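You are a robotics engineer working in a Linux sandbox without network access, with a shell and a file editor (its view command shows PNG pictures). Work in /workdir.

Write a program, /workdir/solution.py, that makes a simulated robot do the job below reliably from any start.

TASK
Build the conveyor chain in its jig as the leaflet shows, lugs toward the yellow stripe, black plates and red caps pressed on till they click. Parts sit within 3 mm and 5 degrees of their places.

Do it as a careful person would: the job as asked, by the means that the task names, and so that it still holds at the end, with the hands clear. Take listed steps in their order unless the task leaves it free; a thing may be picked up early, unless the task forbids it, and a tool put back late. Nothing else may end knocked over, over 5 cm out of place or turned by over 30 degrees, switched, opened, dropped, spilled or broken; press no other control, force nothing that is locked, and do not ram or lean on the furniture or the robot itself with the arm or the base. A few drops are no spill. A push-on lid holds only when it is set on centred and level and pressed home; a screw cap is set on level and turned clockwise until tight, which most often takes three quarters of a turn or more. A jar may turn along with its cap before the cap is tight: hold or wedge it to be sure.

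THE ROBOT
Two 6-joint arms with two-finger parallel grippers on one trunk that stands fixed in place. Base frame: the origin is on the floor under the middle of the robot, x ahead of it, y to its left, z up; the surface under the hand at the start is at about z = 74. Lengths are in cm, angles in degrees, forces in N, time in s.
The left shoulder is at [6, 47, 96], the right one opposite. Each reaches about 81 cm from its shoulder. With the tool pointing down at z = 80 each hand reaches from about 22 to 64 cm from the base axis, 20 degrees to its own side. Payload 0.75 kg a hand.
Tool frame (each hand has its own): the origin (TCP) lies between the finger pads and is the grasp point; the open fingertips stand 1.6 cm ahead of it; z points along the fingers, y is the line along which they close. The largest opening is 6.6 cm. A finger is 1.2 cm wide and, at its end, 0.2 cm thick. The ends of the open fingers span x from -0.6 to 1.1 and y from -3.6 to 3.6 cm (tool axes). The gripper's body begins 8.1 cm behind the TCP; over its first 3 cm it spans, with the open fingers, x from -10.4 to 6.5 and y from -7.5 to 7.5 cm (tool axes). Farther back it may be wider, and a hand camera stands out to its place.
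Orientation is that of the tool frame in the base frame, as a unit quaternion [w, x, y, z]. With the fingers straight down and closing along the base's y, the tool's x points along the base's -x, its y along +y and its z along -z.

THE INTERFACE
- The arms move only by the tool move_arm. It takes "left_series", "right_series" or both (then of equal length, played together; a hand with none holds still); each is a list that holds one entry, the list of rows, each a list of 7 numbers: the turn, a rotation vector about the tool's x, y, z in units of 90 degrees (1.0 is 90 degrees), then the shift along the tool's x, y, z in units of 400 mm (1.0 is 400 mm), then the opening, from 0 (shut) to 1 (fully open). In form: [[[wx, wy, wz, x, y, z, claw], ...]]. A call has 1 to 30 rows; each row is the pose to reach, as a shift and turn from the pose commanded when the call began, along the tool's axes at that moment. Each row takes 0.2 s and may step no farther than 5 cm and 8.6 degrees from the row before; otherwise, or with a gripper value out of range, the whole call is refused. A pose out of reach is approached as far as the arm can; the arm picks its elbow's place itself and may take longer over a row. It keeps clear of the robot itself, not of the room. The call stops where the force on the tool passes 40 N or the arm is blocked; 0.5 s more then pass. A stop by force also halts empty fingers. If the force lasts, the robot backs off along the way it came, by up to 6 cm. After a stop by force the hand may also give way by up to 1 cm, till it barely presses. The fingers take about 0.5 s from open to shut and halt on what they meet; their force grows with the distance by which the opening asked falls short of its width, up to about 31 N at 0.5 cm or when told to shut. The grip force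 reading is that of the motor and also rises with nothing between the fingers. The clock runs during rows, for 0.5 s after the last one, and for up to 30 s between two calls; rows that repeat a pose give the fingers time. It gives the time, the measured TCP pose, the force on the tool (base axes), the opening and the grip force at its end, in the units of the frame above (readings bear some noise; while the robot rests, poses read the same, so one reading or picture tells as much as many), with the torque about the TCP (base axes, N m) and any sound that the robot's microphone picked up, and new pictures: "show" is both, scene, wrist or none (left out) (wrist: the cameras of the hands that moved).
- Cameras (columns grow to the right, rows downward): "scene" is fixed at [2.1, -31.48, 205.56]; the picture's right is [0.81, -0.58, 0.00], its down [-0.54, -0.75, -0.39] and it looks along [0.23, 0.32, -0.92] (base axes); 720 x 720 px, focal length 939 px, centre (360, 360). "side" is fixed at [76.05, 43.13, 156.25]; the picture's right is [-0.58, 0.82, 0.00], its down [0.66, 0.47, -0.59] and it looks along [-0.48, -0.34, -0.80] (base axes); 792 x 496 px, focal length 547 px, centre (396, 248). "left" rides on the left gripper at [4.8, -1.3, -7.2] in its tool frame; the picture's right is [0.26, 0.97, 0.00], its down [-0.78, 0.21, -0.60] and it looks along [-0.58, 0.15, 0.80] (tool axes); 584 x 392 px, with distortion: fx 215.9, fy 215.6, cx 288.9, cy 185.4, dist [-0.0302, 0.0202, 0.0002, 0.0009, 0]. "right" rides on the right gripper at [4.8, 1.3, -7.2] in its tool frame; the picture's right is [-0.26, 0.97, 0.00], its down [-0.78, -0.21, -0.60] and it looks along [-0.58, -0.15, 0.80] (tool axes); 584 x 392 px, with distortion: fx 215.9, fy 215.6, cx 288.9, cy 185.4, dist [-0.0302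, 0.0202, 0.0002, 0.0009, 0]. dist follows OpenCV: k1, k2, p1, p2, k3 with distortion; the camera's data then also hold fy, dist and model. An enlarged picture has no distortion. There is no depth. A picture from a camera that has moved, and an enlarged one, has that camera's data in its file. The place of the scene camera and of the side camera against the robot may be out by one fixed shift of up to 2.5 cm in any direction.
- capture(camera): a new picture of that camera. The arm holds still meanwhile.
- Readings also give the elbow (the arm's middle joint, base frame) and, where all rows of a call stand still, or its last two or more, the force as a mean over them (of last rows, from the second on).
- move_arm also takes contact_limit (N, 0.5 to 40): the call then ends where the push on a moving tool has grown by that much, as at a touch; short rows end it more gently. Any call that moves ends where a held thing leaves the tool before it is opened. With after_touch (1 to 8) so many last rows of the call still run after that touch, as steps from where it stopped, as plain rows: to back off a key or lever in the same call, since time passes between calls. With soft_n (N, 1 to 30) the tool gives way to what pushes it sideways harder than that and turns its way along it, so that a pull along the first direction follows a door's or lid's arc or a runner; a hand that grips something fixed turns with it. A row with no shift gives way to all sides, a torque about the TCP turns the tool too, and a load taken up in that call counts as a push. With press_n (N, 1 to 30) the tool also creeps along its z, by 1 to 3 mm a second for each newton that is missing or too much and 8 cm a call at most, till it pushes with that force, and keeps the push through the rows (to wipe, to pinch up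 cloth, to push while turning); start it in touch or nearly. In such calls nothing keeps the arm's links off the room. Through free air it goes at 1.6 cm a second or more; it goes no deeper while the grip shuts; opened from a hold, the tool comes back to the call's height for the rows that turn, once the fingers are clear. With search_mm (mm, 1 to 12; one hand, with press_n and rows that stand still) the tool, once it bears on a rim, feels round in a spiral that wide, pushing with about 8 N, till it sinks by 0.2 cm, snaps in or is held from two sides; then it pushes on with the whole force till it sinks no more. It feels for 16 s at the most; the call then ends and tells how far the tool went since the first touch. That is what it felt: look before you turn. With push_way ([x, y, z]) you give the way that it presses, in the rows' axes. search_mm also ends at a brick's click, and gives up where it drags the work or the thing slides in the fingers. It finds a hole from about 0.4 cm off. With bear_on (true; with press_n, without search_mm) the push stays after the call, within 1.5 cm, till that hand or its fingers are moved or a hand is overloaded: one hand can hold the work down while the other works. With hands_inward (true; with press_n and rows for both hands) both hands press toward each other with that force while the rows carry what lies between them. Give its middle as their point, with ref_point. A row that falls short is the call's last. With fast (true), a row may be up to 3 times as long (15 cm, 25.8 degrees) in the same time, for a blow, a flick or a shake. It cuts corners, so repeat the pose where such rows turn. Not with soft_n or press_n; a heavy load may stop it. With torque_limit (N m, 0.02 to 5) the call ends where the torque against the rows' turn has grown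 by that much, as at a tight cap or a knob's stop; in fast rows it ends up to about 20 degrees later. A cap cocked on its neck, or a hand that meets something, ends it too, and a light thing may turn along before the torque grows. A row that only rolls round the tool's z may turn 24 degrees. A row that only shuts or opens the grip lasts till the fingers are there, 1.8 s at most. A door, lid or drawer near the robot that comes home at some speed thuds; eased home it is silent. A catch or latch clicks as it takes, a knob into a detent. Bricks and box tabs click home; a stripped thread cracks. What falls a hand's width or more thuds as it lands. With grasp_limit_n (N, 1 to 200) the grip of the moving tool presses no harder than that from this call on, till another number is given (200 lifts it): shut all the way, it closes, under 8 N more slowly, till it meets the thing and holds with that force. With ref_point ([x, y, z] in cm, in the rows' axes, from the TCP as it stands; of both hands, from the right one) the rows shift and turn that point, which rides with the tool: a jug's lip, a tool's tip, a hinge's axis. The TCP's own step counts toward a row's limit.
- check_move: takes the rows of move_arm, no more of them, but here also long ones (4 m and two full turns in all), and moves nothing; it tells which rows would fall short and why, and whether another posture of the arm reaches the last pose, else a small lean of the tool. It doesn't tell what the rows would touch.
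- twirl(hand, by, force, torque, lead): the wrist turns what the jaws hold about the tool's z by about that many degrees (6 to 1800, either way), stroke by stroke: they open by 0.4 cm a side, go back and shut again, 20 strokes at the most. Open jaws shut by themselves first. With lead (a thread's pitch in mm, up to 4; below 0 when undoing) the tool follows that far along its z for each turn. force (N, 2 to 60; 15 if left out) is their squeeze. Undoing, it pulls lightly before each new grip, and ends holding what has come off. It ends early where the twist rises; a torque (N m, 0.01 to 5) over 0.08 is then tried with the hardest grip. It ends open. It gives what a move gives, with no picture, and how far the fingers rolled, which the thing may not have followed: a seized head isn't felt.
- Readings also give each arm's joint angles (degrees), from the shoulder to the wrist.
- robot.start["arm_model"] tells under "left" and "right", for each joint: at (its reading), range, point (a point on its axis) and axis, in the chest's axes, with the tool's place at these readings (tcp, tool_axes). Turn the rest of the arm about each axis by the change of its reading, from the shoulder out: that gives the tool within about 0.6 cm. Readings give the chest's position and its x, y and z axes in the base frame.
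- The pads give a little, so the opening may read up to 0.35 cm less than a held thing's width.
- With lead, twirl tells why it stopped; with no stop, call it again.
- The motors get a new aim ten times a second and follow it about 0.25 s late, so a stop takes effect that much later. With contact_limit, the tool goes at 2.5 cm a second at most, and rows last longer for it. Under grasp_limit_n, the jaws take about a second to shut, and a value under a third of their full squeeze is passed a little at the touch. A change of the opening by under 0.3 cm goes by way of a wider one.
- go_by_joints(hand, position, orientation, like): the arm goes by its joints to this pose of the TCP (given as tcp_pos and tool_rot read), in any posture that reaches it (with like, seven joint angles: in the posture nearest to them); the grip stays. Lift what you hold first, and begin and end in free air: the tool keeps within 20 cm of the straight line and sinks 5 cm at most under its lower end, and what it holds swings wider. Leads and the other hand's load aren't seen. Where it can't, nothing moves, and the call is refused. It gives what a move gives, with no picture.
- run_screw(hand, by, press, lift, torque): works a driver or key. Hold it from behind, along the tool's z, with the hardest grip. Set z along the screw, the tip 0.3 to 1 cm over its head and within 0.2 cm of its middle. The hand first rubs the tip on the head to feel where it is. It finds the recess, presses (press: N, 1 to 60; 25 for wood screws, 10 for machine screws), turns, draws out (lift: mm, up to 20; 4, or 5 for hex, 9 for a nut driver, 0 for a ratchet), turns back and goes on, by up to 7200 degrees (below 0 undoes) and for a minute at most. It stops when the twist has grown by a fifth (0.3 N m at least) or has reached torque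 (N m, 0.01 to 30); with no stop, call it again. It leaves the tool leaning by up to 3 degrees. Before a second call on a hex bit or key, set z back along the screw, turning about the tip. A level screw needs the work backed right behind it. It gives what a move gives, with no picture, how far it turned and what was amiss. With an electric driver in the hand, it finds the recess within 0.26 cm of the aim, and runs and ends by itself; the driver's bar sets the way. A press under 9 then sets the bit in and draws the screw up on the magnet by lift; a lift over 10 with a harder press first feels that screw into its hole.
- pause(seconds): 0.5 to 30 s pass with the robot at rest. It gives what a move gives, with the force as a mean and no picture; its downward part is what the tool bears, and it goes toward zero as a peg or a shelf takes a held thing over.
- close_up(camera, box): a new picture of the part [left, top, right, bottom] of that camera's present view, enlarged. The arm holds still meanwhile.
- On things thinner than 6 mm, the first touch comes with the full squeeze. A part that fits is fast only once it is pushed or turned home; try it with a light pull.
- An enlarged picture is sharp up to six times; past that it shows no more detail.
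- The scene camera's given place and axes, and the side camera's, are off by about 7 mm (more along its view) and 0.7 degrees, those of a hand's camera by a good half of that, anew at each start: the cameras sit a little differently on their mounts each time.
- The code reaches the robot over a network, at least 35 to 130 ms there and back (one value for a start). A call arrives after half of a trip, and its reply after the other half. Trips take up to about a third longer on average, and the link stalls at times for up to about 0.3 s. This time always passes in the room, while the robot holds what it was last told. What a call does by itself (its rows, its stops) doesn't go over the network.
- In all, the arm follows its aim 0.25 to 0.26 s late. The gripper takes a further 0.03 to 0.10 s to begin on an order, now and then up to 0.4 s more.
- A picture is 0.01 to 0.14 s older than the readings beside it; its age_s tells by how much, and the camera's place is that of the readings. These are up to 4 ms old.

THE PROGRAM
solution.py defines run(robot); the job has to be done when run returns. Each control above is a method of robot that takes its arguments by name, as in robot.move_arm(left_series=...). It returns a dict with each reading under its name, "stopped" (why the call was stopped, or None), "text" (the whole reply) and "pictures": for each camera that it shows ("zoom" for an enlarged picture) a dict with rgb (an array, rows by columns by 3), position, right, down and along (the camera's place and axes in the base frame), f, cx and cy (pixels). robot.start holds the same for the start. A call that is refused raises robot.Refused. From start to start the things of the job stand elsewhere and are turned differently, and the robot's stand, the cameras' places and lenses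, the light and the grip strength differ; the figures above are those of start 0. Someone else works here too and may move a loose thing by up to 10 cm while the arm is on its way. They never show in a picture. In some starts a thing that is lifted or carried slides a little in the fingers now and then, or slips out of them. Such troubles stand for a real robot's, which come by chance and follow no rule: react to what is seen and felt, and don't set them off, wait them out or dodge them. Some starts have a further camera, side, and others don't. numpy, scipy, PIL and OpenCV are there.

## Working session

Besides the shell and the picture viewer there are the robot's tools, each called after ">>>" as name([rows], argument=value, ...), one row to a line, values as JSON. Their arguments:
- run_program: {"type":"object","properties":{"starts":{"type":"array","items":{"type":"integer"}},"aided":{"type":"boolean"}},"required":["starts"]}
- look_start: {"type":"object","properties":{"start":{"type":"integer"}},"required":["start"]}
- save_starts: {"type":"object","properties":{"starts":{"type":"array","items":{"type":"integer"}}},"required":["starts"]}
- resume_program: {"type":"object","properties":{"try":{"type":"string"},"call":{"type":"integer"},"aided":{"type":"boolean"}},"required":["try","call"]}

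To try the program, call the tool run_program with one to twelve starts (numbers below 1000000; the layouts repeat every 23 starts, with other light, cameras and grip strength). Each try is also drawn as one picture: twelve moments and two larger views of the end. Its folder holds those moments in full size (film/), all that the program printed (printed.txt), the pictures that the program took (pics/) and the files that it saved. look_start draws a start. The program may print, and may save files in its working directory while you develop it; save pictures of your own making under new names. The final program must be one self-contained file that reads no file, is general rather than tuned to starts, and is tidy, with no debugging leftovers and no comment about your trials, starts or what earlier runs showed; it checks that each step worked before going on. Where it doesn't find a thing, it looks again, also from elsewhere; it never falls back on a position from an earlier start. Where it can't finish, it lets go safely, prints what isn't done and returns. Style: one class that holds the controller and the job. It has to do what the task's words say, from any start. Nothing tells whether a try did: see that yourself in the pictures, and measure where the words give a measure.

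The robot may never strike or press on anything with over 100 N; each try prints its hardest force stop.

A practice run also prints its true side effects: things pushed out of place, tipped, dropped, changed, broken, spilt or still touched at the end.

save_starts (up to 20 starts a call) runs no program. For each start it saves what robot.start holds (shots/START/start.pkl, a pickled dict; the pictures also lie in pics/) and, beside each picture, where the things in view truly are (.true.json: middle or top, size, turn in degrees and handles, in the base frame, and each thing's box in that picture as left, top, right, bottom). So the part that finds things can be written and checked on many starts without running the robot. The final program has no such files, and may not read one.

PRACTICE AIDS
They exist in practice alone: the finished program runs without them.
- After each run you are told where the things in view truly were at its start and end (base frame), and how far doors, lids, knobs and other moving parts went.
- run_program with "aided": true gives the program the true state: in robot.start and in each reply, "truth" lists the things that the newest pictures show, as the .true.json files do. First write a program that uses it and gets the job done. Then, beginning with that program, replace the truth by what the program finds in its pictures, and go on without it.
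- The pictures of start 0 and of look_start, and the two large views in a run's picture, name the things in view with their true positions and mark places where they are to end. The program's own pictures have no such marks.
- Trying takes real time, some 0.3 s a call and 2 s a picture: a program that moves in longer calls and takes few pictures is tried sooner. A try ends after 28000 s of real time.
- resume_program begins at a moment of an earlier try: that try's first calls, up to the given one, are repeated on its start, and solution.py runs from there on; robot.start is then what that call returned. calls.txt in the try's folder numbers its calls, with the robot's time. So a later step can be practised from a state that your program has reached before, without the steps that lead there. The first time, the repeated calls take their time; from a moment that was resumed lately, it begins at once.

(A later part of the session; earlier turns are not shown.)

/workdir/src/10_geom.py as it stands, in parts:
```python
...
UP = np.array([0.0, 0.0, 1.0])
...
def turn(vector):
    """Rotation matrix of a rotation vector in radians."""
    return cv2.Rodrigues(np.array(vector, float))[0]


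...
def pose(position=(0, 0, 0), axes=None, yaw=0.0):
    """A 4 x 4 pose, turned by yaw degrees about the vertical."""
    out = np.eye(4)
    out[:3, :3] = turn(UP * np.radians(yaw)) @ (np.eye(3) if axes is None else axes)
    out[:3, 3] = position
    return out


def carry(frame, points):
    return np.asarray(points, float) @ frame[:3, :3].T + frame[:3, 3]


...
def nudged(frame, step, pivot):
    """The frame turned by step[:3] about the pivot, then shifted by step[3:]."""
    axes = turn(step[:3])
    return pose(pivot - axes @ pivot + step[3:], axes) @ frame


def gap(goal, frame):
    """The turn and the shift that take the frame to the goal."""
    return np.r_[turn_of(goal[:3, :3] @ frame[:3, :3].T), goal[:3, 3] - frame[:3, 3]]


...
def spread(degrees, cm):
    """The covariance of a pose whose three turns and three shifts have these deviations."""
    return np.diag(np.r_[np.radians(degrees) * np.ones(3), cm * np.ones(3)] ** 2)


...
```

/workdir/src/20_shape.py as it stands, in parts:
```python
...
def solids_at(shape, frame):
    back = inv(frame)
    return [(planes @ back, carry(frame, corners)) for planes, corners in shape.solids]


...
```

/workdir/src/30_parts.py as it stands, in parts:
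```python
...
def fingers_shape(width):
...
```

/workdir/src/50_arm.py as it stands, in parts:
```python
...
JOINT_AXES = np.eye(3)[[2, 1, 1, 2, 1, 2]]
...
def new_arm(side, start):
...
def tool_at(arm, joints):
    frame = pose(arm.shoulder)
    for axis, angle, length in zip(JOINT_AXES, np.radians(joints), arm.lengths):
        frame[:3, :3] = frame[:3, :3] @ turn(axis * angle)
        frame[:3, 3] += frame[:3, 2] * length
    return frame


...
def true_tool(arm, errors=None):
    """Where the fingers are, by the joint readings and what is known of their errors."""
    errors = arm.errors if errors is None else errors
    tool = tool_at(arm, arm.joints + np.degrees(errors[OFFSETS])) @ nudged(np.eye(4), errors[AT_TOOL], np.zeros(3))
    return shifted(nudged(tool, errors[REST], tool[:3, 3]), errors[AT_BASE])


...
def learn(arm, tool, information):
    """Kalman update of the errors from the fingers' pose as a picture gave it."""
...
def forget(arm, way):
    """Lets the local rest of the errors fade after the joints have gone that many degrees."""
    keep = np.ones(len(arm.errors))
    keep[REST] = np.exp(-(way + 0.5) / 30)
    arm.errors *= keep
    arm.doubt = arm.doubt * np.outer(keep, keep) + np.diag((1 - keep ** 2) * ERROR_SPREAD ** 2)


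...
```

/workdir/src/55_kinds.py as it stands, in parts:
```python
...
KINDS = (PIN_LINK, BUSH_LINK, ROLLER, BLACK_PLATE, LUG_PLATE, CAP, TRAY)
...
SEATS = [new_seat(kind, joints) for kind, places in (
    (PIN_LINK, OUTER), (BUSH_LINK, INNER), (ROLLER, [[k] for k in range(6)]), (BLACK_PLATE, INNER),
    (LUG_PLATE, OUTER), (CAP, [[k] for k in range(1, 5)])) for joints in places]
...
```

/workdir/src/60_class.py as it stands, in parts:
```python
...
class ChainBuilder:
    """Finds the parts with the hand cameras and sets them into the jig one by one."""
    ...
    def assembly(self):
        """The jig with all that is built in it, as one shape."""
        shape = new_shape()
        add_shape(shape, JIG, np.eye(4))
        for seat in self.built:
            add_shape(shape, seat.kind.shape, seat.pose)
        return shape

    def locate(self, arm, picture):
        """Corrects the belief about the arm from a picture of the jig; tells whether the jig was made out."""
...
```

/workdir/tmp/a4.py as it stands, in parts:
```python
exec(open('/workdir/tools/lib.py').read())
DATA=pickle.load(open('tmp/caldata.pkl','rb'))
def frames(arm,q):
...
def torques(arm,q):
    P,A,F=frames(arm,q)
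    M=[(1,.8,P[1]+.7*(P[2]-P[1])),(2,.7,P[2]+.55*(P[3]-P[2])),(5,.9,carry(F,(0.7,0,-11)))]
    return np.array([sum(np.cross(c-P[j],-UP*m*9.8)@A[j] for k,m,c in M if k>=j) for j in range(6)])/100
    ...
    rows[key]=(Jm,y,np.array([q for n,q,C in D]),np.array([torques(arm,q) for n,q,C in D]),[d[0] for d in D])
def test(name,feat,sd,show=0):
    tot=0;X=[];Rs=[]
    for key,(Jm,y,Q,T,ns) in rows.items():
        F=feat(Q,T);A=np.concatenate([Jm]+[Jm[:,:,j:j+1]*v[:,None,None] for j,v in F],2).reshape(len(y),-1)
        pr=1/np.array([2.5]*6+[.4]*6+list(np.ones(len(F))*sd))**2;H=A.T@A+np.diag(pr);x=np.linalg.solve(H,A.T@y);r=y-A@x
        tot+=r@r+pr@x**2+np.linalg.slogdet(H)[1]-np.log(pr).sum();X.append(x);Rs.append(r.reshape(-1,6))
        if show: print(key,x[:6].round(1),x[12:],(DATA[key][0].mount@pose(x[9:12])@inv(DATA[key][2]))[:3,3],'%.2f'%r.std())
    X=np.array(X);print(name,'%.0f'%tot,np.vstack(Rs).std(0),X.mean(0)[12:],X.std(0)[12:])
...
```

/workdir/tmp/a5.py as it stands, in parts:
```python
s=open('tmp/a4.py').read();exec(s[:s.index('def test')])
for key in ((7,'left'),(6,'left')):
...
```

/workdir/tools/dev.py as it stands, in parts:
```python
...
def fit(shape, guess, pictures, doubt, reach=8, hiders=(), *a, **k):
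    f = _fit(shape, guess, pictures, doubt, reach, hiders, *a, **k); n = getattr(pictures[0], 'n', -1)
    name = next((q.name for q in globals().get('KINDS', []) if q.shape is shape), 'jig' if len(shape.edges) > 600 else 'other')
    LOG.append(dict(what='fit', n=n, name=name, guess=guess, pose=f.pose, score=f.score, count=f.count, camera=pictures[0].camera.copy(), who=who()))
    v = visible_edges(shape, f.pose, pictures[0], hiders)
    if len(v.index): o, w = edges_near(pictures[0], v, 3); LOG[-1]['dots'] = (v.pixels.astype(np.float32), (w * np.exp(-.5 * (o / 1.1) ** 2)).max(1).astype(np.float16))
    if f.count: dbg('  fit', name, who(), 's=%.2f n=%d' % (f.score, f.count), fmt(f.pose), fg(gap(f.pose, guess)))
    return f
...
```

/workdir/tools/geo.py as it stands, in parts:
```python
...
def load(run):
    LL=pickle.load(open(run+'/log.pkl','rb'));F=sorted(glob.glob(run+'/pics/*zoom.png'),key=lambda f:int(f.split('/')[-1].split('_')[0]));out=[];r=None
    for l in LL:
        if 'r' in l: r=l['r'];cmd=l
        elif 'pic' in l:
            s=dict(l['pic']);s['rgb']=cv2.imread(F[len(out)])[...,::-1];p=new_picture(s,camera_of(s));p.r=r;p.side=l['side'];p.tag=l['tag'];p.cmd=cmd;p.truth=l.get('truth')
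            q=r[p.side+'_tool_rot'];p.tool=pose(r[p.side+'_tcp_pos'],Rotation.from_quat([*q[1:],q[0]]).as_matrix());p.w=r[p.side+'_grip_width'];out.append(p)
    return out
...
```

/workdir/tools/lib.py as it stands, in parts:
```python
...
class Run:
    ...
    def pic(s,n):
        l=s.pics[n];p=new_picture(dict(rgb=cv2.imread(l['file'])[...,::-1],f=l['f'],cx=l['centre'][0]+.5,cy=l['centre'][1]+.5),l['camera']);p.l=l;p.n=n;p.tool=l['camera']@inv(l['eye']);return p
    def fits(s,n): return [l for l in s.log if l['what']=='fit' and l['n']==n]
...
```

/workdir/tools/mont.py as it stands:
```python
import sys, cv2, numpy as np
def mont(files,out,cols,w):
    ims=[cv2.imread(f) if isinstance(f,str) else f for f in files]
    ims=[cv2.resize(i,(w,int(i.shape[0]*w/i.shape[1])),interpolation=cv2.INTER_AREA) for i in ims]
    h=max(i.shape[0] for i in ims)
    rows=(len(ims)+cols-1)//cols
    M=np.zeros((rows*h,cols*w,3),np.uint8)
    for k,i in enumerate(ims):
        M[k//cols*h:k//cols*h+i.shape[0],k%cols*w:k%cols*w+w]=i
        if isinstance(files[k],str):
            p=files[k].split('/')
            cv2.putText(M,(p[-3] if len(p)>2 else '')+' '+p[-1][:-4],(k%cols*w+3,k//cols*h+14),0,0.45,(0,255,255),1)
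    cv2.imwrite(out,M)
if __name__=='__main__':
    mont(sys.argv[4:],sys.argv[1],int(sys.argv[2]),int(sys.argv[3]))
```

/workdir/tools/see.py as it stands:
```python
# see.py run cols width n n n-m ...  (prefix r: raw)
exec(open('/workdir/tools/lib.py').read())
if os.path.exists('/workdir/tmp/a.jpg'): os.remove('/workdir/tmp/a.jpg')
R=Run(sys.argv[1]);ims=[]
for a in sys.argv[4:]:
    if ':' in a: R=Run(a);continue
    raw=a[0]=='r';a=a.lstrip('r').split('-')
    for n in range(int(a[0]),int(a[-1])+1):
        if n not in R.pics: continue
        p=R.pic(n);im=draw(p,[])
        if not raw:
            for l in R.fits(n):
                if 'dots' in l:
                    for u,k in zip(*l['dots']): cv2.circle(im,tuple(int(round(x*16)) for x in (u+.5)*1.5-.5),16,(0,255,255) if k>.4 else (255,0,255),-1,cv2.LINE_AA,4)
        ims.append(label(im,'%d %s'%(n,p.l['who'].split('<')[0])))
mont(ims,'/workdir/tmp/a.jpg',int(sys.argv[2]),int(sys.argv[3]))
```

```bash
cd /workdir && cat >> tools/lib.py <<'EOF'
def scene_of(p):
    """assembly shape and hiders for a logged picture"""
    l=p.l;job=ChainBuilder.__new__(ChainBuilder);job.built=SEATS[:l['built']]
    hid=solids_at(fingers_shape(l['width']),p.tool)
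    if l['held']: hid=hid+solids_at(KIND[l['held'][0]].shape,p.tool@l['held'][1])
    return job.assembly(),hid
KIND={k.name:k for k in KINDS}
EOF
cat > tmp/a6.py <<'EOF'
exec(open('/workdir/tools/lib.py').read())
DATA=pickle.load(open('tmp/caldata.pkl','rb'))
TJ={1:(47.2,4.65),2:(42.2,9.65),3:(47.2,4.65),4:(47.2,4.65),5:(42.2,9.65),6:(47.2,9.68),7:(42.2,9.68),8:(42.2,9.68)}
OUT={}
for (s,side),(arm,D,eye) in DATA.items():
    R=Run('018:%d'%s);J=pose((*TJ[s],76),yaw=-90);E=[]
    for n,q,C in D:
        if n>{1:270,3:380,4:415,5:335,6:800}.get(s,9999): continue
        p=R.pic(n);sh,hid=scene_of(p);g=p.camera@inv(C)@J
        for _ in range(2): f=fit(sh,g,[p],spread(3,2),6,hid,p.camera[:3,3]);g=f.pose
        Rz=np.kron(np.eye(2),(J@inv(g))[:3,:3])
        E.append((n,q,J@inv(g)@p.camera,Rz@f.information@Rz.T))
    OUT[s,side]=(arm,E,eye)
pickle.dump(OUT,open('tmp/caldata2.pkl','wb'))
EOF
python3 tmp/a6.py; cat > tmp/a7.py <<'EOF'
s=open('tmp/a4.py').read();exec(s[:s.index('rows={}')].replace('caldata.','caldata2.'))
rows={};U=np.array([57.3]*3+[1]*3)
for key,(arm,D,eye) in DATA.items():
    x=np.zeros(12)
    def f(x,q): return tool_at(arm,q+x[:6])@arm.mount@nudged(np.eye(4),x[6:12]/U,np.zeros(3))
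    W=np.array([np.linalg.cholesky(inv(inv(d[3])*np.outer(U,U)+np.diag([.08]*3+[.03]*3)**2)).T for d in D])
    for it in range(3):
        J0=np.array([[gap(f(x+1e-3*e,d[1]),f(x,d[1]))*1e3*U for e in np.eye(12)] for d in D]).transpose(0,2,1);r=np.array([gap(d[2],f(x,d[1]))*U for d in D])
        Jm=W@J0;pr=1/np.array([2.5]*6+[.4]*6)**2;A=Jm.reshape(-1,12);y=(W@r[...,None]).ravel()+A@x
        x=np.linalg.solve(A.T@A+np.diag(pr),A.T@y)
    rows[key]=(Jm,y,np.array([d[1] for d in D]),np.array([torques(arm,d[1]) for d in D]),[d[0] for d in D])
    if key==(7,'left'):
        for d,a in zip(D,r): print(d[0],d[1].round(),a,np.sqrt(np.diag(inv(d[3])))*U)
exec(s[s.index('def test'):])
EOF
python3 tmp/a7.py | sed 's/  */ /g'
```

```text
67 [-50. 42. 42. 0. 92. -50.] [-0.08 0.9 -0.02 0.5 0.04 0.14] [0.26 0.54 0.08 0.32 0.18 0.09]
69 [-45. 39. 66. 3. 75. -43.] [-0.01 -0.03 0.05 0.04 0.01 0.05] [0.15 0.37 0.06 0.15 0.08 0.05]
71 [-38. 38. 79. 3. 64. -76.] [ 0.55 0.53 0.06 0.22 -0.18 -0.02] [0.34 0.62 0.1 0.2 0.12 0.06]
73 [-50. 57. 44. 3. 79. 2.] [-0.52 2.48 0.06 0.72 0.28 0.17] [0.27 0.52 0.09 0.17 0.11 0.05]
75 [-40. 39. 76. 4. 64. 101.] [ 0.38 -0.32 -0.02 -0.08 -0.23 -0.01] [0.34 0.84 0.09 0.27 0.11 0.09]
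121 [-42. 51. 72. 1. 58. 141.] [ 0.96 0.48 -0.29 0.1 -0.27 0. ] [0.44 0.27 0.13 0.05 0.1 0.05]
189 [-33. 44. 78. -2. 65. -29.] [-0.35 -0.72 -0.08 -0.17 0.16 -0.1 ] [0.21 0.18 0.11 0.05 0.07 0.03]
217 [-47. 48. 71. 9. 58. 132.] [-0.12 -0.46 -0. -0.13 0.07 -0. ] [0.17 0.17 0.04 0.04 0.05 0.03]
250 [-54. 63. 42. 8. 71. 127.] [ 0.25 -1.04 0.01 -0.33 -0.07 0.01] [0.24 0.32 0.08 0.08 0.07 0.04]
331 [-35. 42. 86. 2. 54. 118.] [ 0.76 -0.06 -0.24 0.07 -0.17 0.06] [0.49 0.51 0.09 0.11 0.12 0.07]
361 [ -35. 42. 85. 3. 55. -124.] [-1.27 0.62 0.06 0.15 0.26 -0.01] [0.33 0.21 0.16 0.04 0.06 0.03]
390 [-44. 43. 80. 12. 54. -77.] [ 0.08 -0.23 0.1 -0.03 -0.03 -0.04] [0.18 0.15 0.1 0.03 0.04 0.03]
437 [-45. 46. 77. 5. 50. -14.] [ 0.24 0.2 0.12 0.05 -0.05 0.09] [0.1 0.15 0.05 0.03 0.03 0.02]
469 [-53. 50. 70. 17. 49. -50.] [-0.2 0.04 -0.17 -0.01 0.04 0.01] [0.09 0.11 0.06 0.02 0.02 0.02]
561 [ -40. 47. 75. 8. 66. -130.] [-0.05 0.99 0.06 0.23 -0.02 -0.08] [0.5 0.28 0.14 0.06 0.1 0.04]
593 [-46. 50. 65. -4. 60. 50.] [-0.8 0.23 -0.25 0.05 0.29 -0.1 ] [0.19 0.26 0.06 0.06 0.04 0.05]
633 [-51. 61. 48. -8. 59. 46.] [-0.23 -0.78 -0.32 -0.14 -0.02 -0.04] [0.58 0.23 0.17 0.05 0.1 0.05]
none 3366 [1.14 1.75 1.21 1.64 1.61 1.53] [] []
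gain0 3368 [1.16 1.65 1.3 1.61 1.56 1.52] [0.1] [0.33]
gain1 3380 [1.09 1.71 1.22 1.59 1.62 1.54] [-0.03] [0.39]
gain2 3307 [1.02 1.46 1.28 1.61 1.58 1.67] [0.] [0.71]
gain3 3244 [1.2 1.65 0.93 1.65 1.57 1.48] [-0.14] [0.96]
gain4 3304 [1.08 1.55 1.34 1.64 1.53 1.52] [0.52] [0.42]
gain5 3454 [1.13 1.72 1.18 1.65 1.6 1.53] [-0.] [0.05]
flex1 3453 [1.1 1.71 1.22 1.6 1.61 1.54] [-0.01] [0.05]
flex2 3357 [1.06 1.52 1.25 1.63 1.61 1.62] [-0.07] [0.33]
flex3 3291 [1.2 1.68 0.99 1.65 1.59 1.48] [0.33] [0.72]
flex4 3325 [1.09 1.62 1.23 1.6 1.65 1.51] [-0.56] [0.78]
flex5 3360 [1.14 1.75 1.19 1.64 1.61 1.53] [0.57] [1.11]
lash3 3399 [1.18 1.73 1.09 1.65 1.59 1.5 ] [0.05] [0.12]
lash4 3373 [1.11 1.62 1.23 1.61 1.65 1.51] [-0.18] [0.4]
lash5 3338 [1.14 1.69 1.15 1.65 1.6 1.52] [0.64] [0.99]
(1, 'left') [ 0. -1. 1. -1.1 -1.4 -2.5] [ 0.03 0.01 0.13 -0.5 ] [0.23 0.06 0.06] 0.79
(1, 'right') [ 0.1 0.1 -0.1 0. -0.8 2.3] [ 0. 0.1 0.26 -0.89] [ 0.3 0.06 -0.09] 0.49
(2, 'left') [-1. 0.4 0.6 1.8 -1.1 -1.9] [-0.06 -0.06 -0.34 -0.22] [ 0.33 0.03 -0.12] 0.97
(2, 'right') [ 0.3 2.1 -1.8 -1.9 2.5 -0.3] [-0.06 -0.2 -0.84 0.35] [ 0.26 0.07 -0.05] 0.63
(3, 'left') [-0. -0.3 0.6 -0.4 -1.7 -4.7] [ 0.02 0.06 -0.45 -0.39] [ 0.38 0.01 -0.1 ] 0.84
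(3, 'right') [-1.6 1.1 -1.7 3.4 1.9 -0.1] [-0.09 0.21 0.16 -0.13] [ 0.37 -0.05 -0.11] 0.92
(4, 'left') [ 0.4 -2. 1.6 -2.2 -2. 2.4] [0.05 0.06 2.2 0.14] [0.39 0.01 0.36] 1.33
(4, 'right') [ 0.8 -2.2 2.5 -0.3 -2.8 1.9] [ 0.11 -0.09 0.17 -1.28] [ 0.41 0.01 -0.03] 0.96
(5, 'left') [ 0.4 0.3 -0.6 -1. -0. 0.5] [-0.06 0.22 -0.14 -0.81] [0.29 0.04 0.04] 1.73
(5, 'right') [-0.1 2.4 -2.2 -1.1 2.8 2.8] [-0.07 -0.13 -0.07 -0.23] [ 0.28 -0.03 -0.13] 0.74
(6, 'left') [-0.7 -2.4 2.3 -1. -5.2 1.4] [-0.02 0.41 1.45 1.47] [0.34 0.11 0.28] 2.38
(6, 'right') [-0. 0.3 -0.4 -0.4 -0.5 -2.4] [-0.02 0.19 -0.72 -1.17] [ 0.31 0.05 -0.23] 0.77
(7, 'left') [ 0.8 -0.8 0.8 -2.5 -1. -1.4] [ 0.01 0.07 0.65 -0.12] [0.27 0.05 0.1 ] 1.53
(7, 'right') [ 1.2 0. 1.4 -2. -1.8 1. ] [-0.03 -0.23 0.19 -0.88] [ 0.34 0.06 -0.08] 0.73
(8, 'left') [-1. 0.4 -0.1 1.5 -1. -3.3] [-0.06 0.07 -0.25 -1.7 ] [ 0.27 0.04 -0.04] 1.34
(8, 'right') [ 0.7 -0.7 0.5 0.1 -2.8 2.7] [ 0.01 0.17 0.72 -1.98] [ 0.29 -0.05 -0.14] 0.70
flex 3337 [1.08 1.36 0.97 1.61 1.63 1.47] [-0.01 0.05 0.19 -0.52] [0.05 0.16 0.75 0.81]
```

```bash
cd /workdir && cat > tmp/a8.py <<'EOF'
s=open('tmp/a4.py').read();exec(s[:s.index('rows={}')].replace('caldata.','caldata2.'))
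rows={};U=np.array([57.3]*3+[1]*3)
def fk(arm,q,e):
    F=pose(arm.shoulder)
    for k,(axis,angle,length) in enumerate(zip(JOINT_AXES,np.radians(q),arm.lengths)):
        if e[6*k:6*k+6].any(): F=F@nudged(np.eye(4),e[6*k:6*k+6]/U,np.zeros(3))
        F[:3,:3]=F[:3,:3]@turn(axis*angle);F[:3,3]+=F[:3,2]*length
    return F
for key,(arm,D,eye) in DATA.items():
    x=np.zeros(48)
    def f(x,q): return fk(arm,q+x[:6],x[12:])@arm.mount@nudged(np.eye(4),x[6:12]/U,np.zeros(3))
    W=np.array([np.linalg.cholesky(inv(inv(d[3])*np.outer(U,U)+np.diag([.08]*3+[.03]*3)**2)).T for d in D])
    for it in range(2):
        J0=np.array([[gap(f(x+1e-3*e,d[1]),f(x,d[1]))*1e3*U for e in np.eye(48)] for d in D]).transpose(0,2,1);r=np.array([gap(d[2],f(x,d[1]))*U for d in D])
        Jm=W@J0;pr=1/np.array([2.5]*6+[.4]*6+[1e-5]*36)**2;A=Jm.reshape(-1,48);y=(W@r[...,None]).ravel()+A@x
        x=np.linalg.solve(A.T@A+np.diag(pr),A.T@y)
    rows[key]=(A,y)
def test(extra,show=0):
    tot=0;sd=np.array([2.5]*6+[.4]*6+[1e-5]*36);X=[]
    for k,v in extra.items(): sd[12+k]=v
    for key,(A,y) in rows.items():
        pr=1/sd**2;H=A.T@A+np.diag(pr);x=np.linalg.solve(H,A.T@y);r=y-A@x;X.append(x[12:][list(extra)])
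        tot+=r@r+pr@x**2+np.linalg.slogdet(H)[1]-np.log(pr).sum()
        if show: print(key,x[:6].round(1),X[-1],(DATA[key][0].mount@pose(x[9:12])@inv(DATA[key][2]))[:3,3],'%.2f'%r.std())
    return tot
E={};print(test(E))
for it in range(5):
    c=sorted((test({**E,k:v}),k,v) for k in range(36) if k not in E for v in (.3,1))
    print([('%.0f'%t,'j%d'%(k//6),'rx ry rz x y z'.split()[k%6],v) for t,k,v in c[:5]]);E[c[0][1]]=c[0][2]
test(E,1)
EOF
python3 tmp/a8.py | sed 's/  */ /g'
```

```text
3366.298673630148
[('2532', 'j0', 'x', 1), ('2546', 'j0', 'x', 0.3), ('2799', 'j1', 'x', 0.3), ('2815', 'j1', 'x', 1), ('2876', 'j2', 'z', 0.3)]
[('2449', 'j0', 'ry', 0.3), ('2463', 'j0', 'ry', 1), ('2484', 'j5', 'rx', 0.3), ('2489', 'j0', 'rx', 0.3), ('2506', 'j0', 'rx', 1)]
[('2448', 'j5', 'z', 0.3), ('2449', 'j5', 'rz', 0.3), ('2449', 'j4', 'ry', 0.3), ('2449', 'j3', 'rz', 0.3), ('2449', 'j4', 'rz', 0.3)]
[('2448', 'j5', 'rz', 0.3), ('2448', 'j4', 'ry', 0.3), ('2448', 'j3', 'rz', 0.3), ('2448', 'j4', 'rz', 0.3), ('2448', 'j1', 'rz', 0.3)]
[('2448', 'j4', 'ry', 0.3), ('2448', 'j3', 'rz', 0.3), ('2448', 'j4', 'rz', 0.3), ('2448', 'j1', 'rz', 0.3), ('2448', 'j0', 'rz', 0.3)]
(1, 'left') [ 0.3 -0.2 -0.2 -1. -0.9 -2.2] [-0.44 0.23 -0.21 -0.03 -0.01] [0.22 0.05 0.25] 0.67
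(1, 'right') [-0. 0.2 -0.1 -0. -0.8 2.2] [-0.15 0.12 -0.18 0.03 -0.01] [0.29 0.07 0.12] 0.53
(2, 'left') [-1.1 -0.6 0.7 1.9 -1.1 -2. ] [ 0.14 0.29 0.35 -0.03 -0.02] [ 0.33 0.03 -0.37] 0.95
(2, 'right') [ 0.8 0.4 -0.7 -1.9 1.7 0.1] [0.58 0.14 0.04 0. 0.02] [ 0.27 0.07 -0.06] 0.55
(3, 'left') [ 0. 0.1 0.7 -0.5 -1.6 -4.6] [-0.12 -0.33 -0.1 -0.07 -0.02] [ 0.4 -0. 0.09] 0.79
(3, 'right') [-1.3 -0.5 0.3 3.4 1.6 0.2] [ 0.55 0.42 -0.05 0. 0.02] [ 0.34 -0.03 -0.1 ] 0.65
(4, 'left') [ 1.1 -0.1 -0.7 -2. -1.3 2.9] [-0.96 0.55 -0.2 0.04 -0.02] [ 0.34 -0.01 0.17] 0.87
(4, 'right') [ 0.3 -0.3 0.3 -0.4 -2.2 1.4] [-0.7 0.24 0.21 0.02 -0.03] [ 0.41 0.02 -0.21] 0.80
(5, 'left') [ 0.2 -0.6 0.5 -1.1 -0.1 0.3] [ 0.24 -0.11 -0.23 0. -0. ] [0.27 0.05 0.4 ] 1.75
(5, 'right') [ 0.4 0.5 -0.7 -1.3 1.9 3.2] [0.66 0.21 0.07 0.05 0.03] [ 0.26 -0.03 -0.11] 0.60
(6, 'left') [ 0.3 -0.6 0.1 -0.8 -4.1 2.3] [-1.53 0.48 -0.06 0.03 -0.06] [0.27 0.06 0.08] 1.18
(6, 'right') [-0. -0.2 0.6 -0.2 -0.7 -2.4] [-0.03 -0.21 0.2 -0.03 -0.01] [ 0.34 0.04 -0.17] 0.77
(7, 'left') [ 1.1 -0.4 0.2 -2.4 -0.7 -1.2] [-0.36 0.2 -0.06 -0.02 -0.01] [0.27 0.06 0.07] 1.51
(7, 'right') [ 0.9 -0.3 0. -2.2 -1.7 0.7] [-0.38 0.29 -0.12 0.01 -0.02] [0.33 0.06 0.19] 0.75
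(8, 'left') [-1.1 -0.5 0.5 1.6 -1. -3.4] [ 0.14 0.18 0.17 -0.05 -0.01] [ 0.3 0.06 -0.14] 1.40
(8, 'right') [ 0.1 -0.1 -0.2 -0.1 -2.6 2.1] [-0.73 0.45 0.13 0.03 -0.04] [ 0.23 -0.02 -0.24] 0.62
```

```bash
cd /workdir && python3 tools/see.py 018:7 2 800 73 121 361 593
```

```text
(no output)
```

View /workdir/tmp/a.jpg

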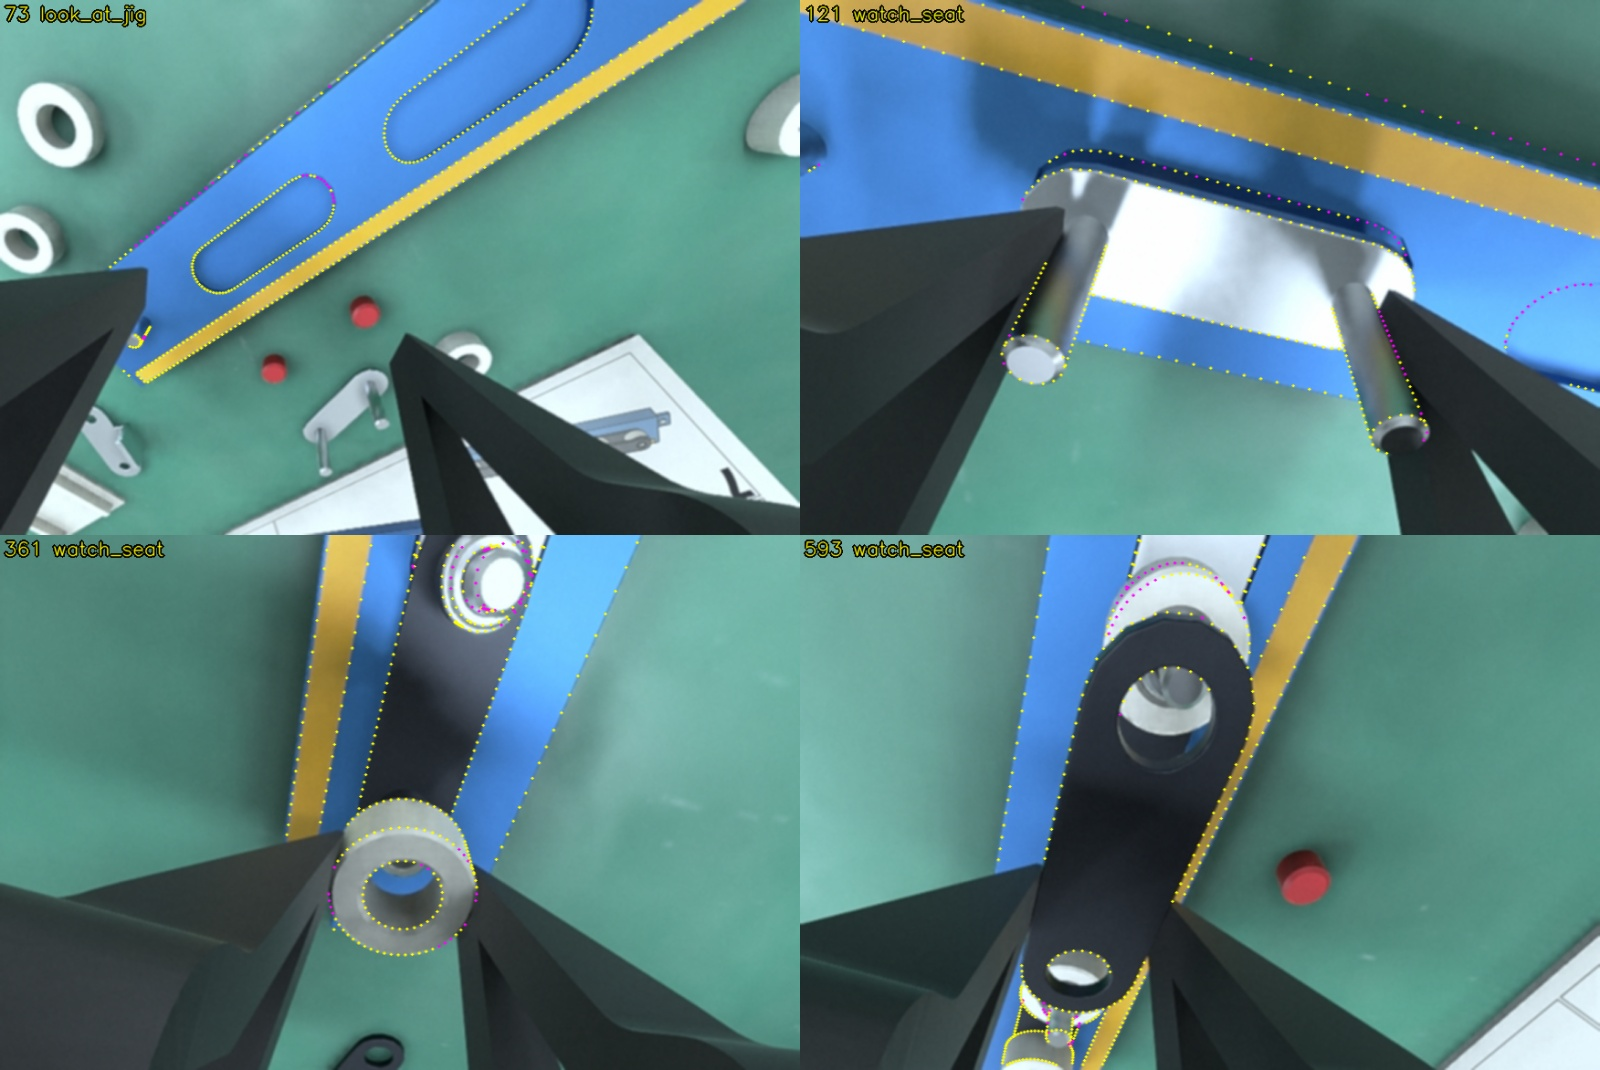

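```bash
cd /workdir && cat > tmp/a9.py <<'EOF'
exec(open('/workdir/tools/lib.py').read())
EDGE_NOISE=float(sys.argv[1]);rr,rt=float(sys.argv[2]),float(sys.argv[3])
ERROR_SPREAD=np.r_[np.radians([3,.5,.6,2,2,2.5]),np.radians([0.3]*3),.08,.05,.15,2.5,2.5,1,np.radians([rr]*3),[rt]*3]
P=[];S=[]
for s in range(1,9):
    R=Run('018:%d'%s);st=pickle.load(open(f'shots/{s}/start.pkl','rb'))
    for side in('left','right'):
        arm=new_arm(side,st);job=ChainBuilder.__new__(ChainBuilder);cal=None;k=0
        for n,l in R.pics.items():
            f=[x for x in R.fits(n) if x['name']=='jig']
            if l['side']!=side or not f or n>{1:270,3:380,4:415,5:335,6:800}.get(s,9999): continue
            way=norm(l['joints']-arm.joints);k=0 if way>8 else k+1
            forget(arm,way);arm.joints=l['joints'];arm.eye=l['eye'];arm.width=l['width'];job.jig=l['jig'];job.built=SEATS[:l['built']]
            arm.held=l['held'] and SimpleNamespace(kind=KIND[l['held'][0]],grip=l['held'][1])
            if 'find_jig' in l['who']:
                jig=[x['jig'] for x in R.pics.values()][-1];learn(arm,jig@inv(f[-1]['pose'])@true_tool(arm),inv(spread(1,.5)));job.jig=jig
            if k>4: continue
            if cal is None and 'calib' not in l['who']: cal=arm.errors.copy()
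            p=R.pic(n);t0=true_tool(arm);p.camera=t0@arm.eye;ok=job.locate(arm,p)
            if cal is not None and k==0: P.append(gap(true_tool(arm),t0))
            if cal is not None and k==4: S.append(gap(true_tool(arm),true_tool(arm,cal*(np.arange(21)<15))))
        if cal is not None and side=='left' and len(sys.argv)>4: print(s,side[0],np.degrees(cal[:6]).round(1),cal[12:15].round(1),'->',np.degrees(arm.errors[:6]).round(1),arm.errors[12:15].round(1),arm.errors[9:12])
U=np.array([57.3]*3+[1]*3);print(sys.argv[1:4],'first look',np.sqrt((np.array(P)**2).mean(0))*U,'vs calibration',np.sqrt((np.array(S)**2).mean(0))*U)
EOF
export OMP_NUM_THREADS=1 OPENBLAS_NUM_THREADS=1; (python3 tmp/a9.py 4 .12 .06 1 > tmp/o1 &  python3 tmp/a9.py 1.5 .3 .15 > tmp/o2; wait; python3 tmp/a9.py 8 .1 .05 1 > tmp/o3 & python3 tmp/a9.py 2.5 .12 .06 > tmp/o4; wait); cat tmp/o[1-4] | sed 's/  */ /g'
```

```text
1 l [ 2.6 0.1 -0.2 -1.3 -0.9 -2. ] [-2.2 -1.6 0.1] -> [ 2.4 -0.1 0. -1.1 -1.1 -2.1] [-2.2 -1.5 0.1] [0.22 0.03 0.07]
2 l [-0.9 0.1 0.1 1.6 -0.9 -1.3] [-0.5 1.7 0.1] -> [-1.2 -0. 0.2 1.8 -1.1 -1.5] [-0.5 1.8 0.1] [ 0.27 0.02 -0.01]
3 l [ 1.3 0.2 0. -0.5 -1.2 -4.2] [ 0.7 0.5 -0. ] -> [ 1.2 0.3 0.2 -0.4 -1.5 -4.4] [0.8 0.6 0.2] [ 0.37 -0.01 0. ]
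4 l [ 1.4 0. -0.1 -2.4 -1.6 2.5] [-1.7 -1.7 0.1] -> [ 1.5 -0.2 -0.3 -2.2 -1.3 2.6] [-1.8 -1.7 -0.2] [ 0.32 -0.06 0.06]
5 l [ 2.8 -0. 0.1 -1.4 0.2 0.1] [-1.9 0.4 0. ] -> [ 2.9 -0.2 0. -1.3 0.2 0.3] [-2. 0.4 -0. ] [ 0.4 -0.01 0.06]
6 l [-2.2 -0.2 -0.1 -1.2 -3.7 2.6] [ 0.1 1.5 -0.1] -> [-2.5 -0.4 0.1 -1. -4.1 2.4] [ 0.1 1.6 -0.1] [0.27 0.06 0.01]
7 l [ 0.8 0.1 0.1 -2.9 -0.6 -1.1] [-1.2 -0.7 0.2] -> [ 0.7 -0. -0. -2.5 -0.7 -1.1] [-1.4 -0.7 0.2] [0.26 0.04 0.11]
8 l [ 0.7 0.1 -0.1 1.2 -0.8 -3.1] [-1.5 -3.6 0. ] -> [ 0.9 0. -0.1 1.4 -0.9 -2.9] [-1.8 -3.8 -0. ] [0.34 0.01 0.02]
['4', '.12', '.06'] first look [0.07 0.1 0.07 0.05 0.04 0.03] vs calibration [0.13 0.31 0.16 0.1 0.06 0.04]
['1.5', '.3', '.15'] first look [0.18 0.31 0.13 0.1 0.06 0.07] vs calibration [0.31 0.7 0.28 0.21 0.09 0.07]
1 l [ 2.6 0.1 -0.1 -1.2 -1. -2. ] [-2.2 -1.6 0.1] -> [ 2.5 -0.1 -0. -1.1 -1.1 -2.1] [-2.2 -1.6 0. ] [0.23 0.02 0.05]
2 l [-0.9 0.1 0.1 1.6 -1. -1.2] [-0.5 1.7 0.1] -> [-1.2 -0. 0.2 1.8 -1.1 -1.5] [-0.5 1.9 0.1] [ 0.27 0.01 -0.01]
3 l [ 1.3 0.2 -0. -0.5 -1.2 -4.2] [ 0.7 0.5 -0.1] -> [ 1.2 0.2 0.2 -0.5 -1.5 -4.3] [0.8 0.6 0.2] [ 0.38 -0.01 0.01]
4 l [ 1.4 0. -0.1 -2.4 -1.7 2.5] [-1.7 -1.7 0.1] -> [ 1.6 -0.2 -0.3 -2.2 -1.4 2.7] [-1.9 -1.8 -0.2] [ 0.33 -0.05 0.05]
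5 l [ 2.8 0. 0.1 -1.3 -0. 0.1] [-2. 0.5 0.1] -> [ 3. -0.1 -0. -1.3 0.2 0.3] [-2.1 0.4 -0. ] [ 0.4 -0.02 0.06]
6 l [-2.1 -0.1 -0.1 -1.2 -3.7 2.6] [ 0.1 1.4 -0. ] -> [-2.5 -0.4 0.1 -0.9 -4. 2.3] [ 0. 1.6 -0.2] [0.27 0.05 0.01]
7 l [ 0.8 0.2 0.1 -2.8 -0.7 -1.1] [-1.2 -0.7 0.2] -> [ 0.7 -0.1 0.1 -2.5 -0.8 -1.2] [-1.3 -0.7 0.2] [0.26 0.03 0.1 ]
8 l [ 0.7 0.1 -0.1 1.2 -1. -3.1] [-1.6 -3.6 -0. ] -> [ 0.8 0.1 -0.1 1.4 -1. -3. ] [-1.8 -3.7 0. ] [0.36 0.01 0.02]
['8', '.1', '.05'] first look [0.06 0.1 0.04 0.05 0.02 0.02] vs calibration [0.13 0.3 0.15 0.1 0.05 0.04]
['2.5', '.12', '.06'] first look [0.09 0.13 0.08 0.06 0.05 0.04] vs calibration [0.16 0.37 0.17 0.1 0.06 0.05]
```

```bash
cd /workdir && cat > tools/grips.py <<'EOF'
exec(open('/workdir/tools/lib.py').read())
for d in sorted(glob.glob('runs/%s_*'%sys.argv[1])):
    L=pickle.load(open(d+'/log.pkl','rb'));G=[]
    for l in L:
        if l['what']!='pic': continue
        if l['held'] and l['held'][0]==sys.argv[2]:
            if l['who'].startswith('look_at_held<pick'): G.append([])
            if 'enter' not in l['who'] and 'press' not in l['who'] or 'line_up' in G[-1][-1]['who']: G[-1].append(l)
    for g in G:
        g0=g[0]['held'][1];t=inv(g0);dd=[gap(l['held'][1],g0) for l in g[1:]]
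        f=lambda v:'(%.1f %.1f %.1f)'%tuple(np.degrees(v[:3]))
        if dd: print(d[-2:],g[0]['n'],'yaw %.0f lean %.0f'%(np.degrees(np.arctan2(-t[0,1],t[1,1])),np.degrees(np.arcsin(t[2,0]))),' '.join(f(v) for v in [dd[0]]+dd[2:][:4]),'dz %.2f'%(carry(inv(g[-1]['held'][1]),UP*1.6)-carry(t,UP*1.6))[2])
EOF
python3 tools/grips.py 018 'bush link'; python3 tools/grips.py 018 'pin link' | head -12
```

```text
t1 184 yaw 90 lean 8 (-0.5 0.5 -0.1) (-0.4 0.4 0.1) (-0.7 0.5 -0.0) dz -0.13
t1 214 yaw 90 lean 8 (-0.5 0.4 -0.3) (-0.4 0.2 -0.2) (-0.4 0.2 -0.2) (-0.3 0.1 -0.2) (-0.3 0.2 -0.2) dz -0.05
t1 256 yaw -130 lean -24 (0.0 -0.2 0.4) (0.4 3.7 -1.2) (0.4 5.2 -1.9) (-0.9 16.1 -6.3) dz -0.03
t1 297 yaw -130 lean -24 (2.5 -0.1 4.9) (3.3 3.2 3.7) (4.0 3.9 3.4) (3.5 4.8 2.9) (2.8 1.8 4.6) dz -0.19
t1 347 yaw -130 lean -24 (-0.3 -0.1 -0.6) (0.0 3.9 -2.3) (0.0 3.9 -2.3) dz -0.03
t1 367 yaw -130 lean -24 (-0.6 -0.0 -1.2) (-0.6 3.2 -2.6) dz -0.10
t2 195 yaw -90 lean 8 (0.4 0.5 0.1) (0.3 0.6 0.0) (0.2 0.7 -0.0) (0.3 0.7 -0.0) dz -0.03
t2 244 yaw 90 lean 8 (-0.6 0.4 -0.0) (-0.4 0.1 0.0) (-0.3 0.1 0.1) (-0.4 0.2 0.0) (-0.3 0.2 0.1) dz -0.02
t3 157 yaw 90 lean 8 (0.1 0.8 -0.1) (0.1 0.6 -0.0) (0.2 0.6 0.0) dz -0.00
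t3 185 yaw 90 lean 8 (-0.6 0.6 -0.1) (-0.5 0.4 0.0) (-0.4 0.4 0.0) dz -0.03
t3 212 yaw 90 lean 32 (-0.8 0.6 -0.1) (-0.6 -0.1 0.0) (-0.5 -0.2 0.1) (-0.5 -0.2 0.1) (-0.4 -0.2 0.1) dz 0.02
t4 160 yaw 90 lean 8 (-0.2 0.4 -0.3) (-0.2 0.2 -0.2) (-0.2 0.3 -0.2) (-0.1 0.2 -0.2) (-0.2 0.3 -0.2) dz -0.02
t4 198 yaw 90 lean 8 (-0.6 0.5 -0.1) (0.4 -0.7 -3.8) (0.4 -0.8 -3.8) dz 0.24
t4 229 yaw 90 lean 32 (-0.5 -0.4 0.1) (-0.9 -0.6 -0.2) (-0.8 -0.4 -0.1) dz 0.08
t5 167 yaw -90 lean 8 (0.4 0.4 0.0) (0.2 0.6 -0.0) (0.3 0.5 -0.0) dz 0.01
t5 216 yaw 90 lean 8 (-0.2 0.6 -0.2) (-0.0 -0.0 -0.0) (-0.0 -0.0 -0.1) dz 0.01
t5 256 yaw 90 lean 16 (-0.5 0.9 -0.3) (-0.3 -0.0 -0.1) (-0.4 -0.2 -0.1) (-0.5 -0.2 -0.1) dz 0.01
t6 174 yaw -90 lean -0 (0.1 0.2 0.1) (0.0 0.2 -0.0) (0.3 -3.7 4.3) (0.3 -3.6 4.3) dz -0.06
t6 207 yaw 90 lean 8 (0.0 -0.1 -0.2) (0.1 -0.4 -0.2) (-0.5 2.9 0.4) (-0.5 2.9 0.3) dz -0.13
t6 257 yaw 90 lean 16 (0.4 0.8 -0.1) (-0.3 -0.7 -0.2) (-0.3 -0.8 -0.2) (-0.3 -0.7 -0.2) (-0.2 -0.8 -0.2) dz 0.03
t7 184 yaw -90 lean 8 (0.0 0.8 -0.2) (-0.3 0.7 -0.3) (-0.5 0.8 -0.3) dz 0.08
t7 210 yaw 90 lean 8 (0.0 0.3 -0.2) (-0.1 0.1 -0.0) (-0.0 0.2 0.0) dz 0.01
t7 242 yaw 90 lean 8 (0.3 1.2 -0.0) (0.3 0.4 0.1) (0.3 0.5 0.1) dz 0.06
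t8 187 yaw -90 lean 8 (0.4 0.5 0.1) (0.2 0.8 -0.1) (0.1 0.7 -0.1) dz -0.08
t8 216 yaw 90 lean 8 (-0.5 1.0 -0.1) (-0.2 0.2 -0.0) (-0.1 0.2 0.1) dz -0.09
t1 103 yaw 90 lean 8 (-0.3 0.0 -0.1) (-0.4 0.2 -0.1) (-0.4 0.2 -0.1) dz -0.05
t1 134 yaw -90 lean 16 (-0.4 -0.3 0.8) dz -0.04
t1 153 yaw 90 lean -24 (-0.1 0.4 0.1) (-0.2 0.4 0.1) (-0.2 0.5 0.1) (-0.2 0.3 0.1) dz -0.03
t2 114 yaw 90 lean 0 (-0.5 0.6 0.0) (-0.4 0.8 0.0) (-0.4 0.8 0.0) (-0.3 0.8 0.0) (-0.5 0.8 0.0) dz -0.02
t2 154 yaw -90 lean 16 (-0.0 -0.5 -0.1) (-0.3 -0.2 -0.2) (-0.4 -0.3 -0.3) (-0.3 -0.3 -0.2) (-0.3 -0.3 -0.2) dz -0.03
t3 101 yaw 90 lean -16 (0.3 0.5 -0.2) (0.4 0.6 -0.1) (0.4 0.7 -0.2) dz -0.01
t3 127 yaw 90 lean 16 (0.4 0.3 0.1) (0.2 0.3 -0.1) (0.3 0.3 -0.1) dz -0.04
t4 106 yaw 90 lean -8 (0.2 0.7 -0.1) (0.2 0.6 0.0) (0.3 0.7 0.0) dz -0.02
t4 132 yaw 90 lean 24 (0.3 0.5 0.2) (-1.7 0.5 3.7) (-1.8 0.5 3.6) dz 0.22
t5 107 yaw 90 lean 8 (-0.2 0.8 -0.1) (-0.1 0.9 0.0) (-0.2 0.9 -0.0) dz -0.01
t5 134 yaw 90 lean 8 (-0.2 0.3 -0.2) (-0.1 0.5 -0.1) (-0.1 0.5 -0.1) (-0.1 0.5 -0.1) dz -0.04
t6 98 yaw 90 lean -0 (-0.6 -0.3 0.2) (-0.7 -0.0 0.2) (-0.7 -0.0 0.2) dz -0.05
```

```bash
cd /workdir && python3 tools/grips.py 018 'lug plate'; python3 tools/grips.py 016 'lug plate'; python3 tools/grips.py 018 'black plate'; ./lg 018:5 193 206 'miss|fit' | sed 's/lag \[[^]]*\]//' | cut -c1-130;  ./lg 018:6 156 164 'miss' | sed 's/lag \[[^]]*\]//' | cut -c1-130 | (head -5; tail -7)
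```

```text
t6 657 yaw -0 lean 16 (0.4 -0.5 0.6) dz -0.00
t6 675 yaw 180 lean -0 (0.2 -0.4 -0.3) (0.5 -0.5 -0.1) (0.7 -0.5 0.1) (0.7 -0.5 0.1) dz -0.08
t6 708 yaw 180 lean -24 (0.3 0.0 -0.0) dz 0.01
t6 724 yaw -180 lean 16 (0.1 0.2 -0.4) (0.1 0.6 -0.5) (0.2 0.6 -0.2) dz 0.01
t0 577 yaw 180 lean -0 (-0.6 0.1 0.0) dz -0.02
t0 595 yaw -180 lean -0 (-0.2 -0.4 -0.3) (0.8 -1.5 0.1) (0.9 -1.5 0.3) (0.7 -1.5 0.1) dz 0.11
t0 623 yaw 0 lean 16 (-0.4 1.2 -0.6) (-0.2 0.7 0.0) (-0.4 0.7 0.1) (-0.4 0.5 0.2) dz -0.03
t6 552 yaw 0 lean -0 (0.4 0.3 -0.0) (0.1 0.4 -0.1) (0.1 0.8 -0.2) (0.2 0.7 -0.2) (0.1 0.6 -0.2) dz -0.03
t6 594 yaw 0 lean 8 (-0.6 -0.2 -0.5) (-0.6 0.2 -0.5) (-0.8 -0.2 -0.5) dz -0.07
t6 624 yaw -0 lean 24 (-0.8 -0.9 -0.0) (-0.8 -1.6 0.0) (-0.8 -1.8 -0.1) dz 0.17
t7 555 yaw -0 lean -8 (1.8 -0.7 -0.4) (2.1 -1.1 -0.3) (2.1 -1.2 -0.3) dz 0.10
t7 590 yaw -0 lean -8 (0.5 0.2 0.1) (1.2 0.5 -0.1) (1.1 0.2 -0.1) dz 0.03
t7 627 yaw -0 lean -16 (1.9 -0.7 -0.8) (2.6 -0.8 -1.0) (2.7 -1.3 -0.8) dz 0.06
[193] l set_opening<pick<advance 1 (29.04 38.06 76.19 y3.1 t8.1)  F [1.3, -1.3, 4.3] w 1.41
[194] l move<pick<advance 2 (29.12 38.17 79.01 y3.2 t7.4)  F [-0.1, -1.0, -4.3] w 1.41
[196] REPLY stopped in row 9 (left hand): the held thing left the tool; the commanded pose is now the measured one {'stopped in ro
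[196] l swing<travel<insert 23 (33.06 34.39 86.15 y-34.0 t5.1)  F [4.5, -1.9, -0.7] w 0.0
[196] TROUBLE the left arm stopped: stopped in row 9 (left hand): the held thing left the tool; the commanded pose is now the meas
[197] l free<recover<fill 6 (32.54 34.64 91.95 y-34.1 t5.6)  F [-0.3, -1.4, -3.7] w 0.0
[198] l set_opening<let_go<recover 1 (32.55 34.65 92.05 y-34.1 t5.4)  F [0.3, -0.1, -2.7] w 0.81
[199] l set_opening<check_seat<recover 1 (32.55 34.58 92.16 y-34.2 t5.7)  F [-1.7, 1.0, -2.7] w 6.6
[201] l swing<travel<scan 5 (29.29 36.77 106.52 y0.1 t1.5)  F [0.3, 0.0, -2.9] w 6.6
[205] PLAN bush link [2, 3] left cost 0.9 (24.26 44.01 74.00 y-85.0 t0.0) tool (24.66 41.49 76.25 y5.0 t8.0) w 1.48 1.6 True (41.6
[206] l swing<travel<approach 7 (24.50 41.15 83.60 y5.1 t7.1)  F [0.5, 0.8, 2.0] w 6.6
[156] l land<pick<advance 9 (43.58 54.39 76.23 y-38.1 t0.1)  F [0.8, -0.3, 1.7] w 3.1
[157] l set_opening<pick<advance 1 (43.61 54.37 76.20 y-38.3 t0.2)  F [1.1, 0.1, 5.5] w 1.41
[158] l move<pick<advance 3 (43.59 54.40 78.96 y-37.9 t0.4)  F [-0.5, -0.2, -3.1] w 0.0
[159] fit bush link watch_held<look_at_held<pick s=0.03 n=163 (42.19 52.40 76.80 y53.2 t0.2) <-0.1 0.2 1.2 | 0.11 -0.00 0.04>
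[159] fit bush link watch_held<look_at_held<pick s=0.37 n=206 (42.11 52.84 74.59 y51.5 t10.6) <4.6 2.5 -0.3 | 0.26 -0.50 -1.74>
```

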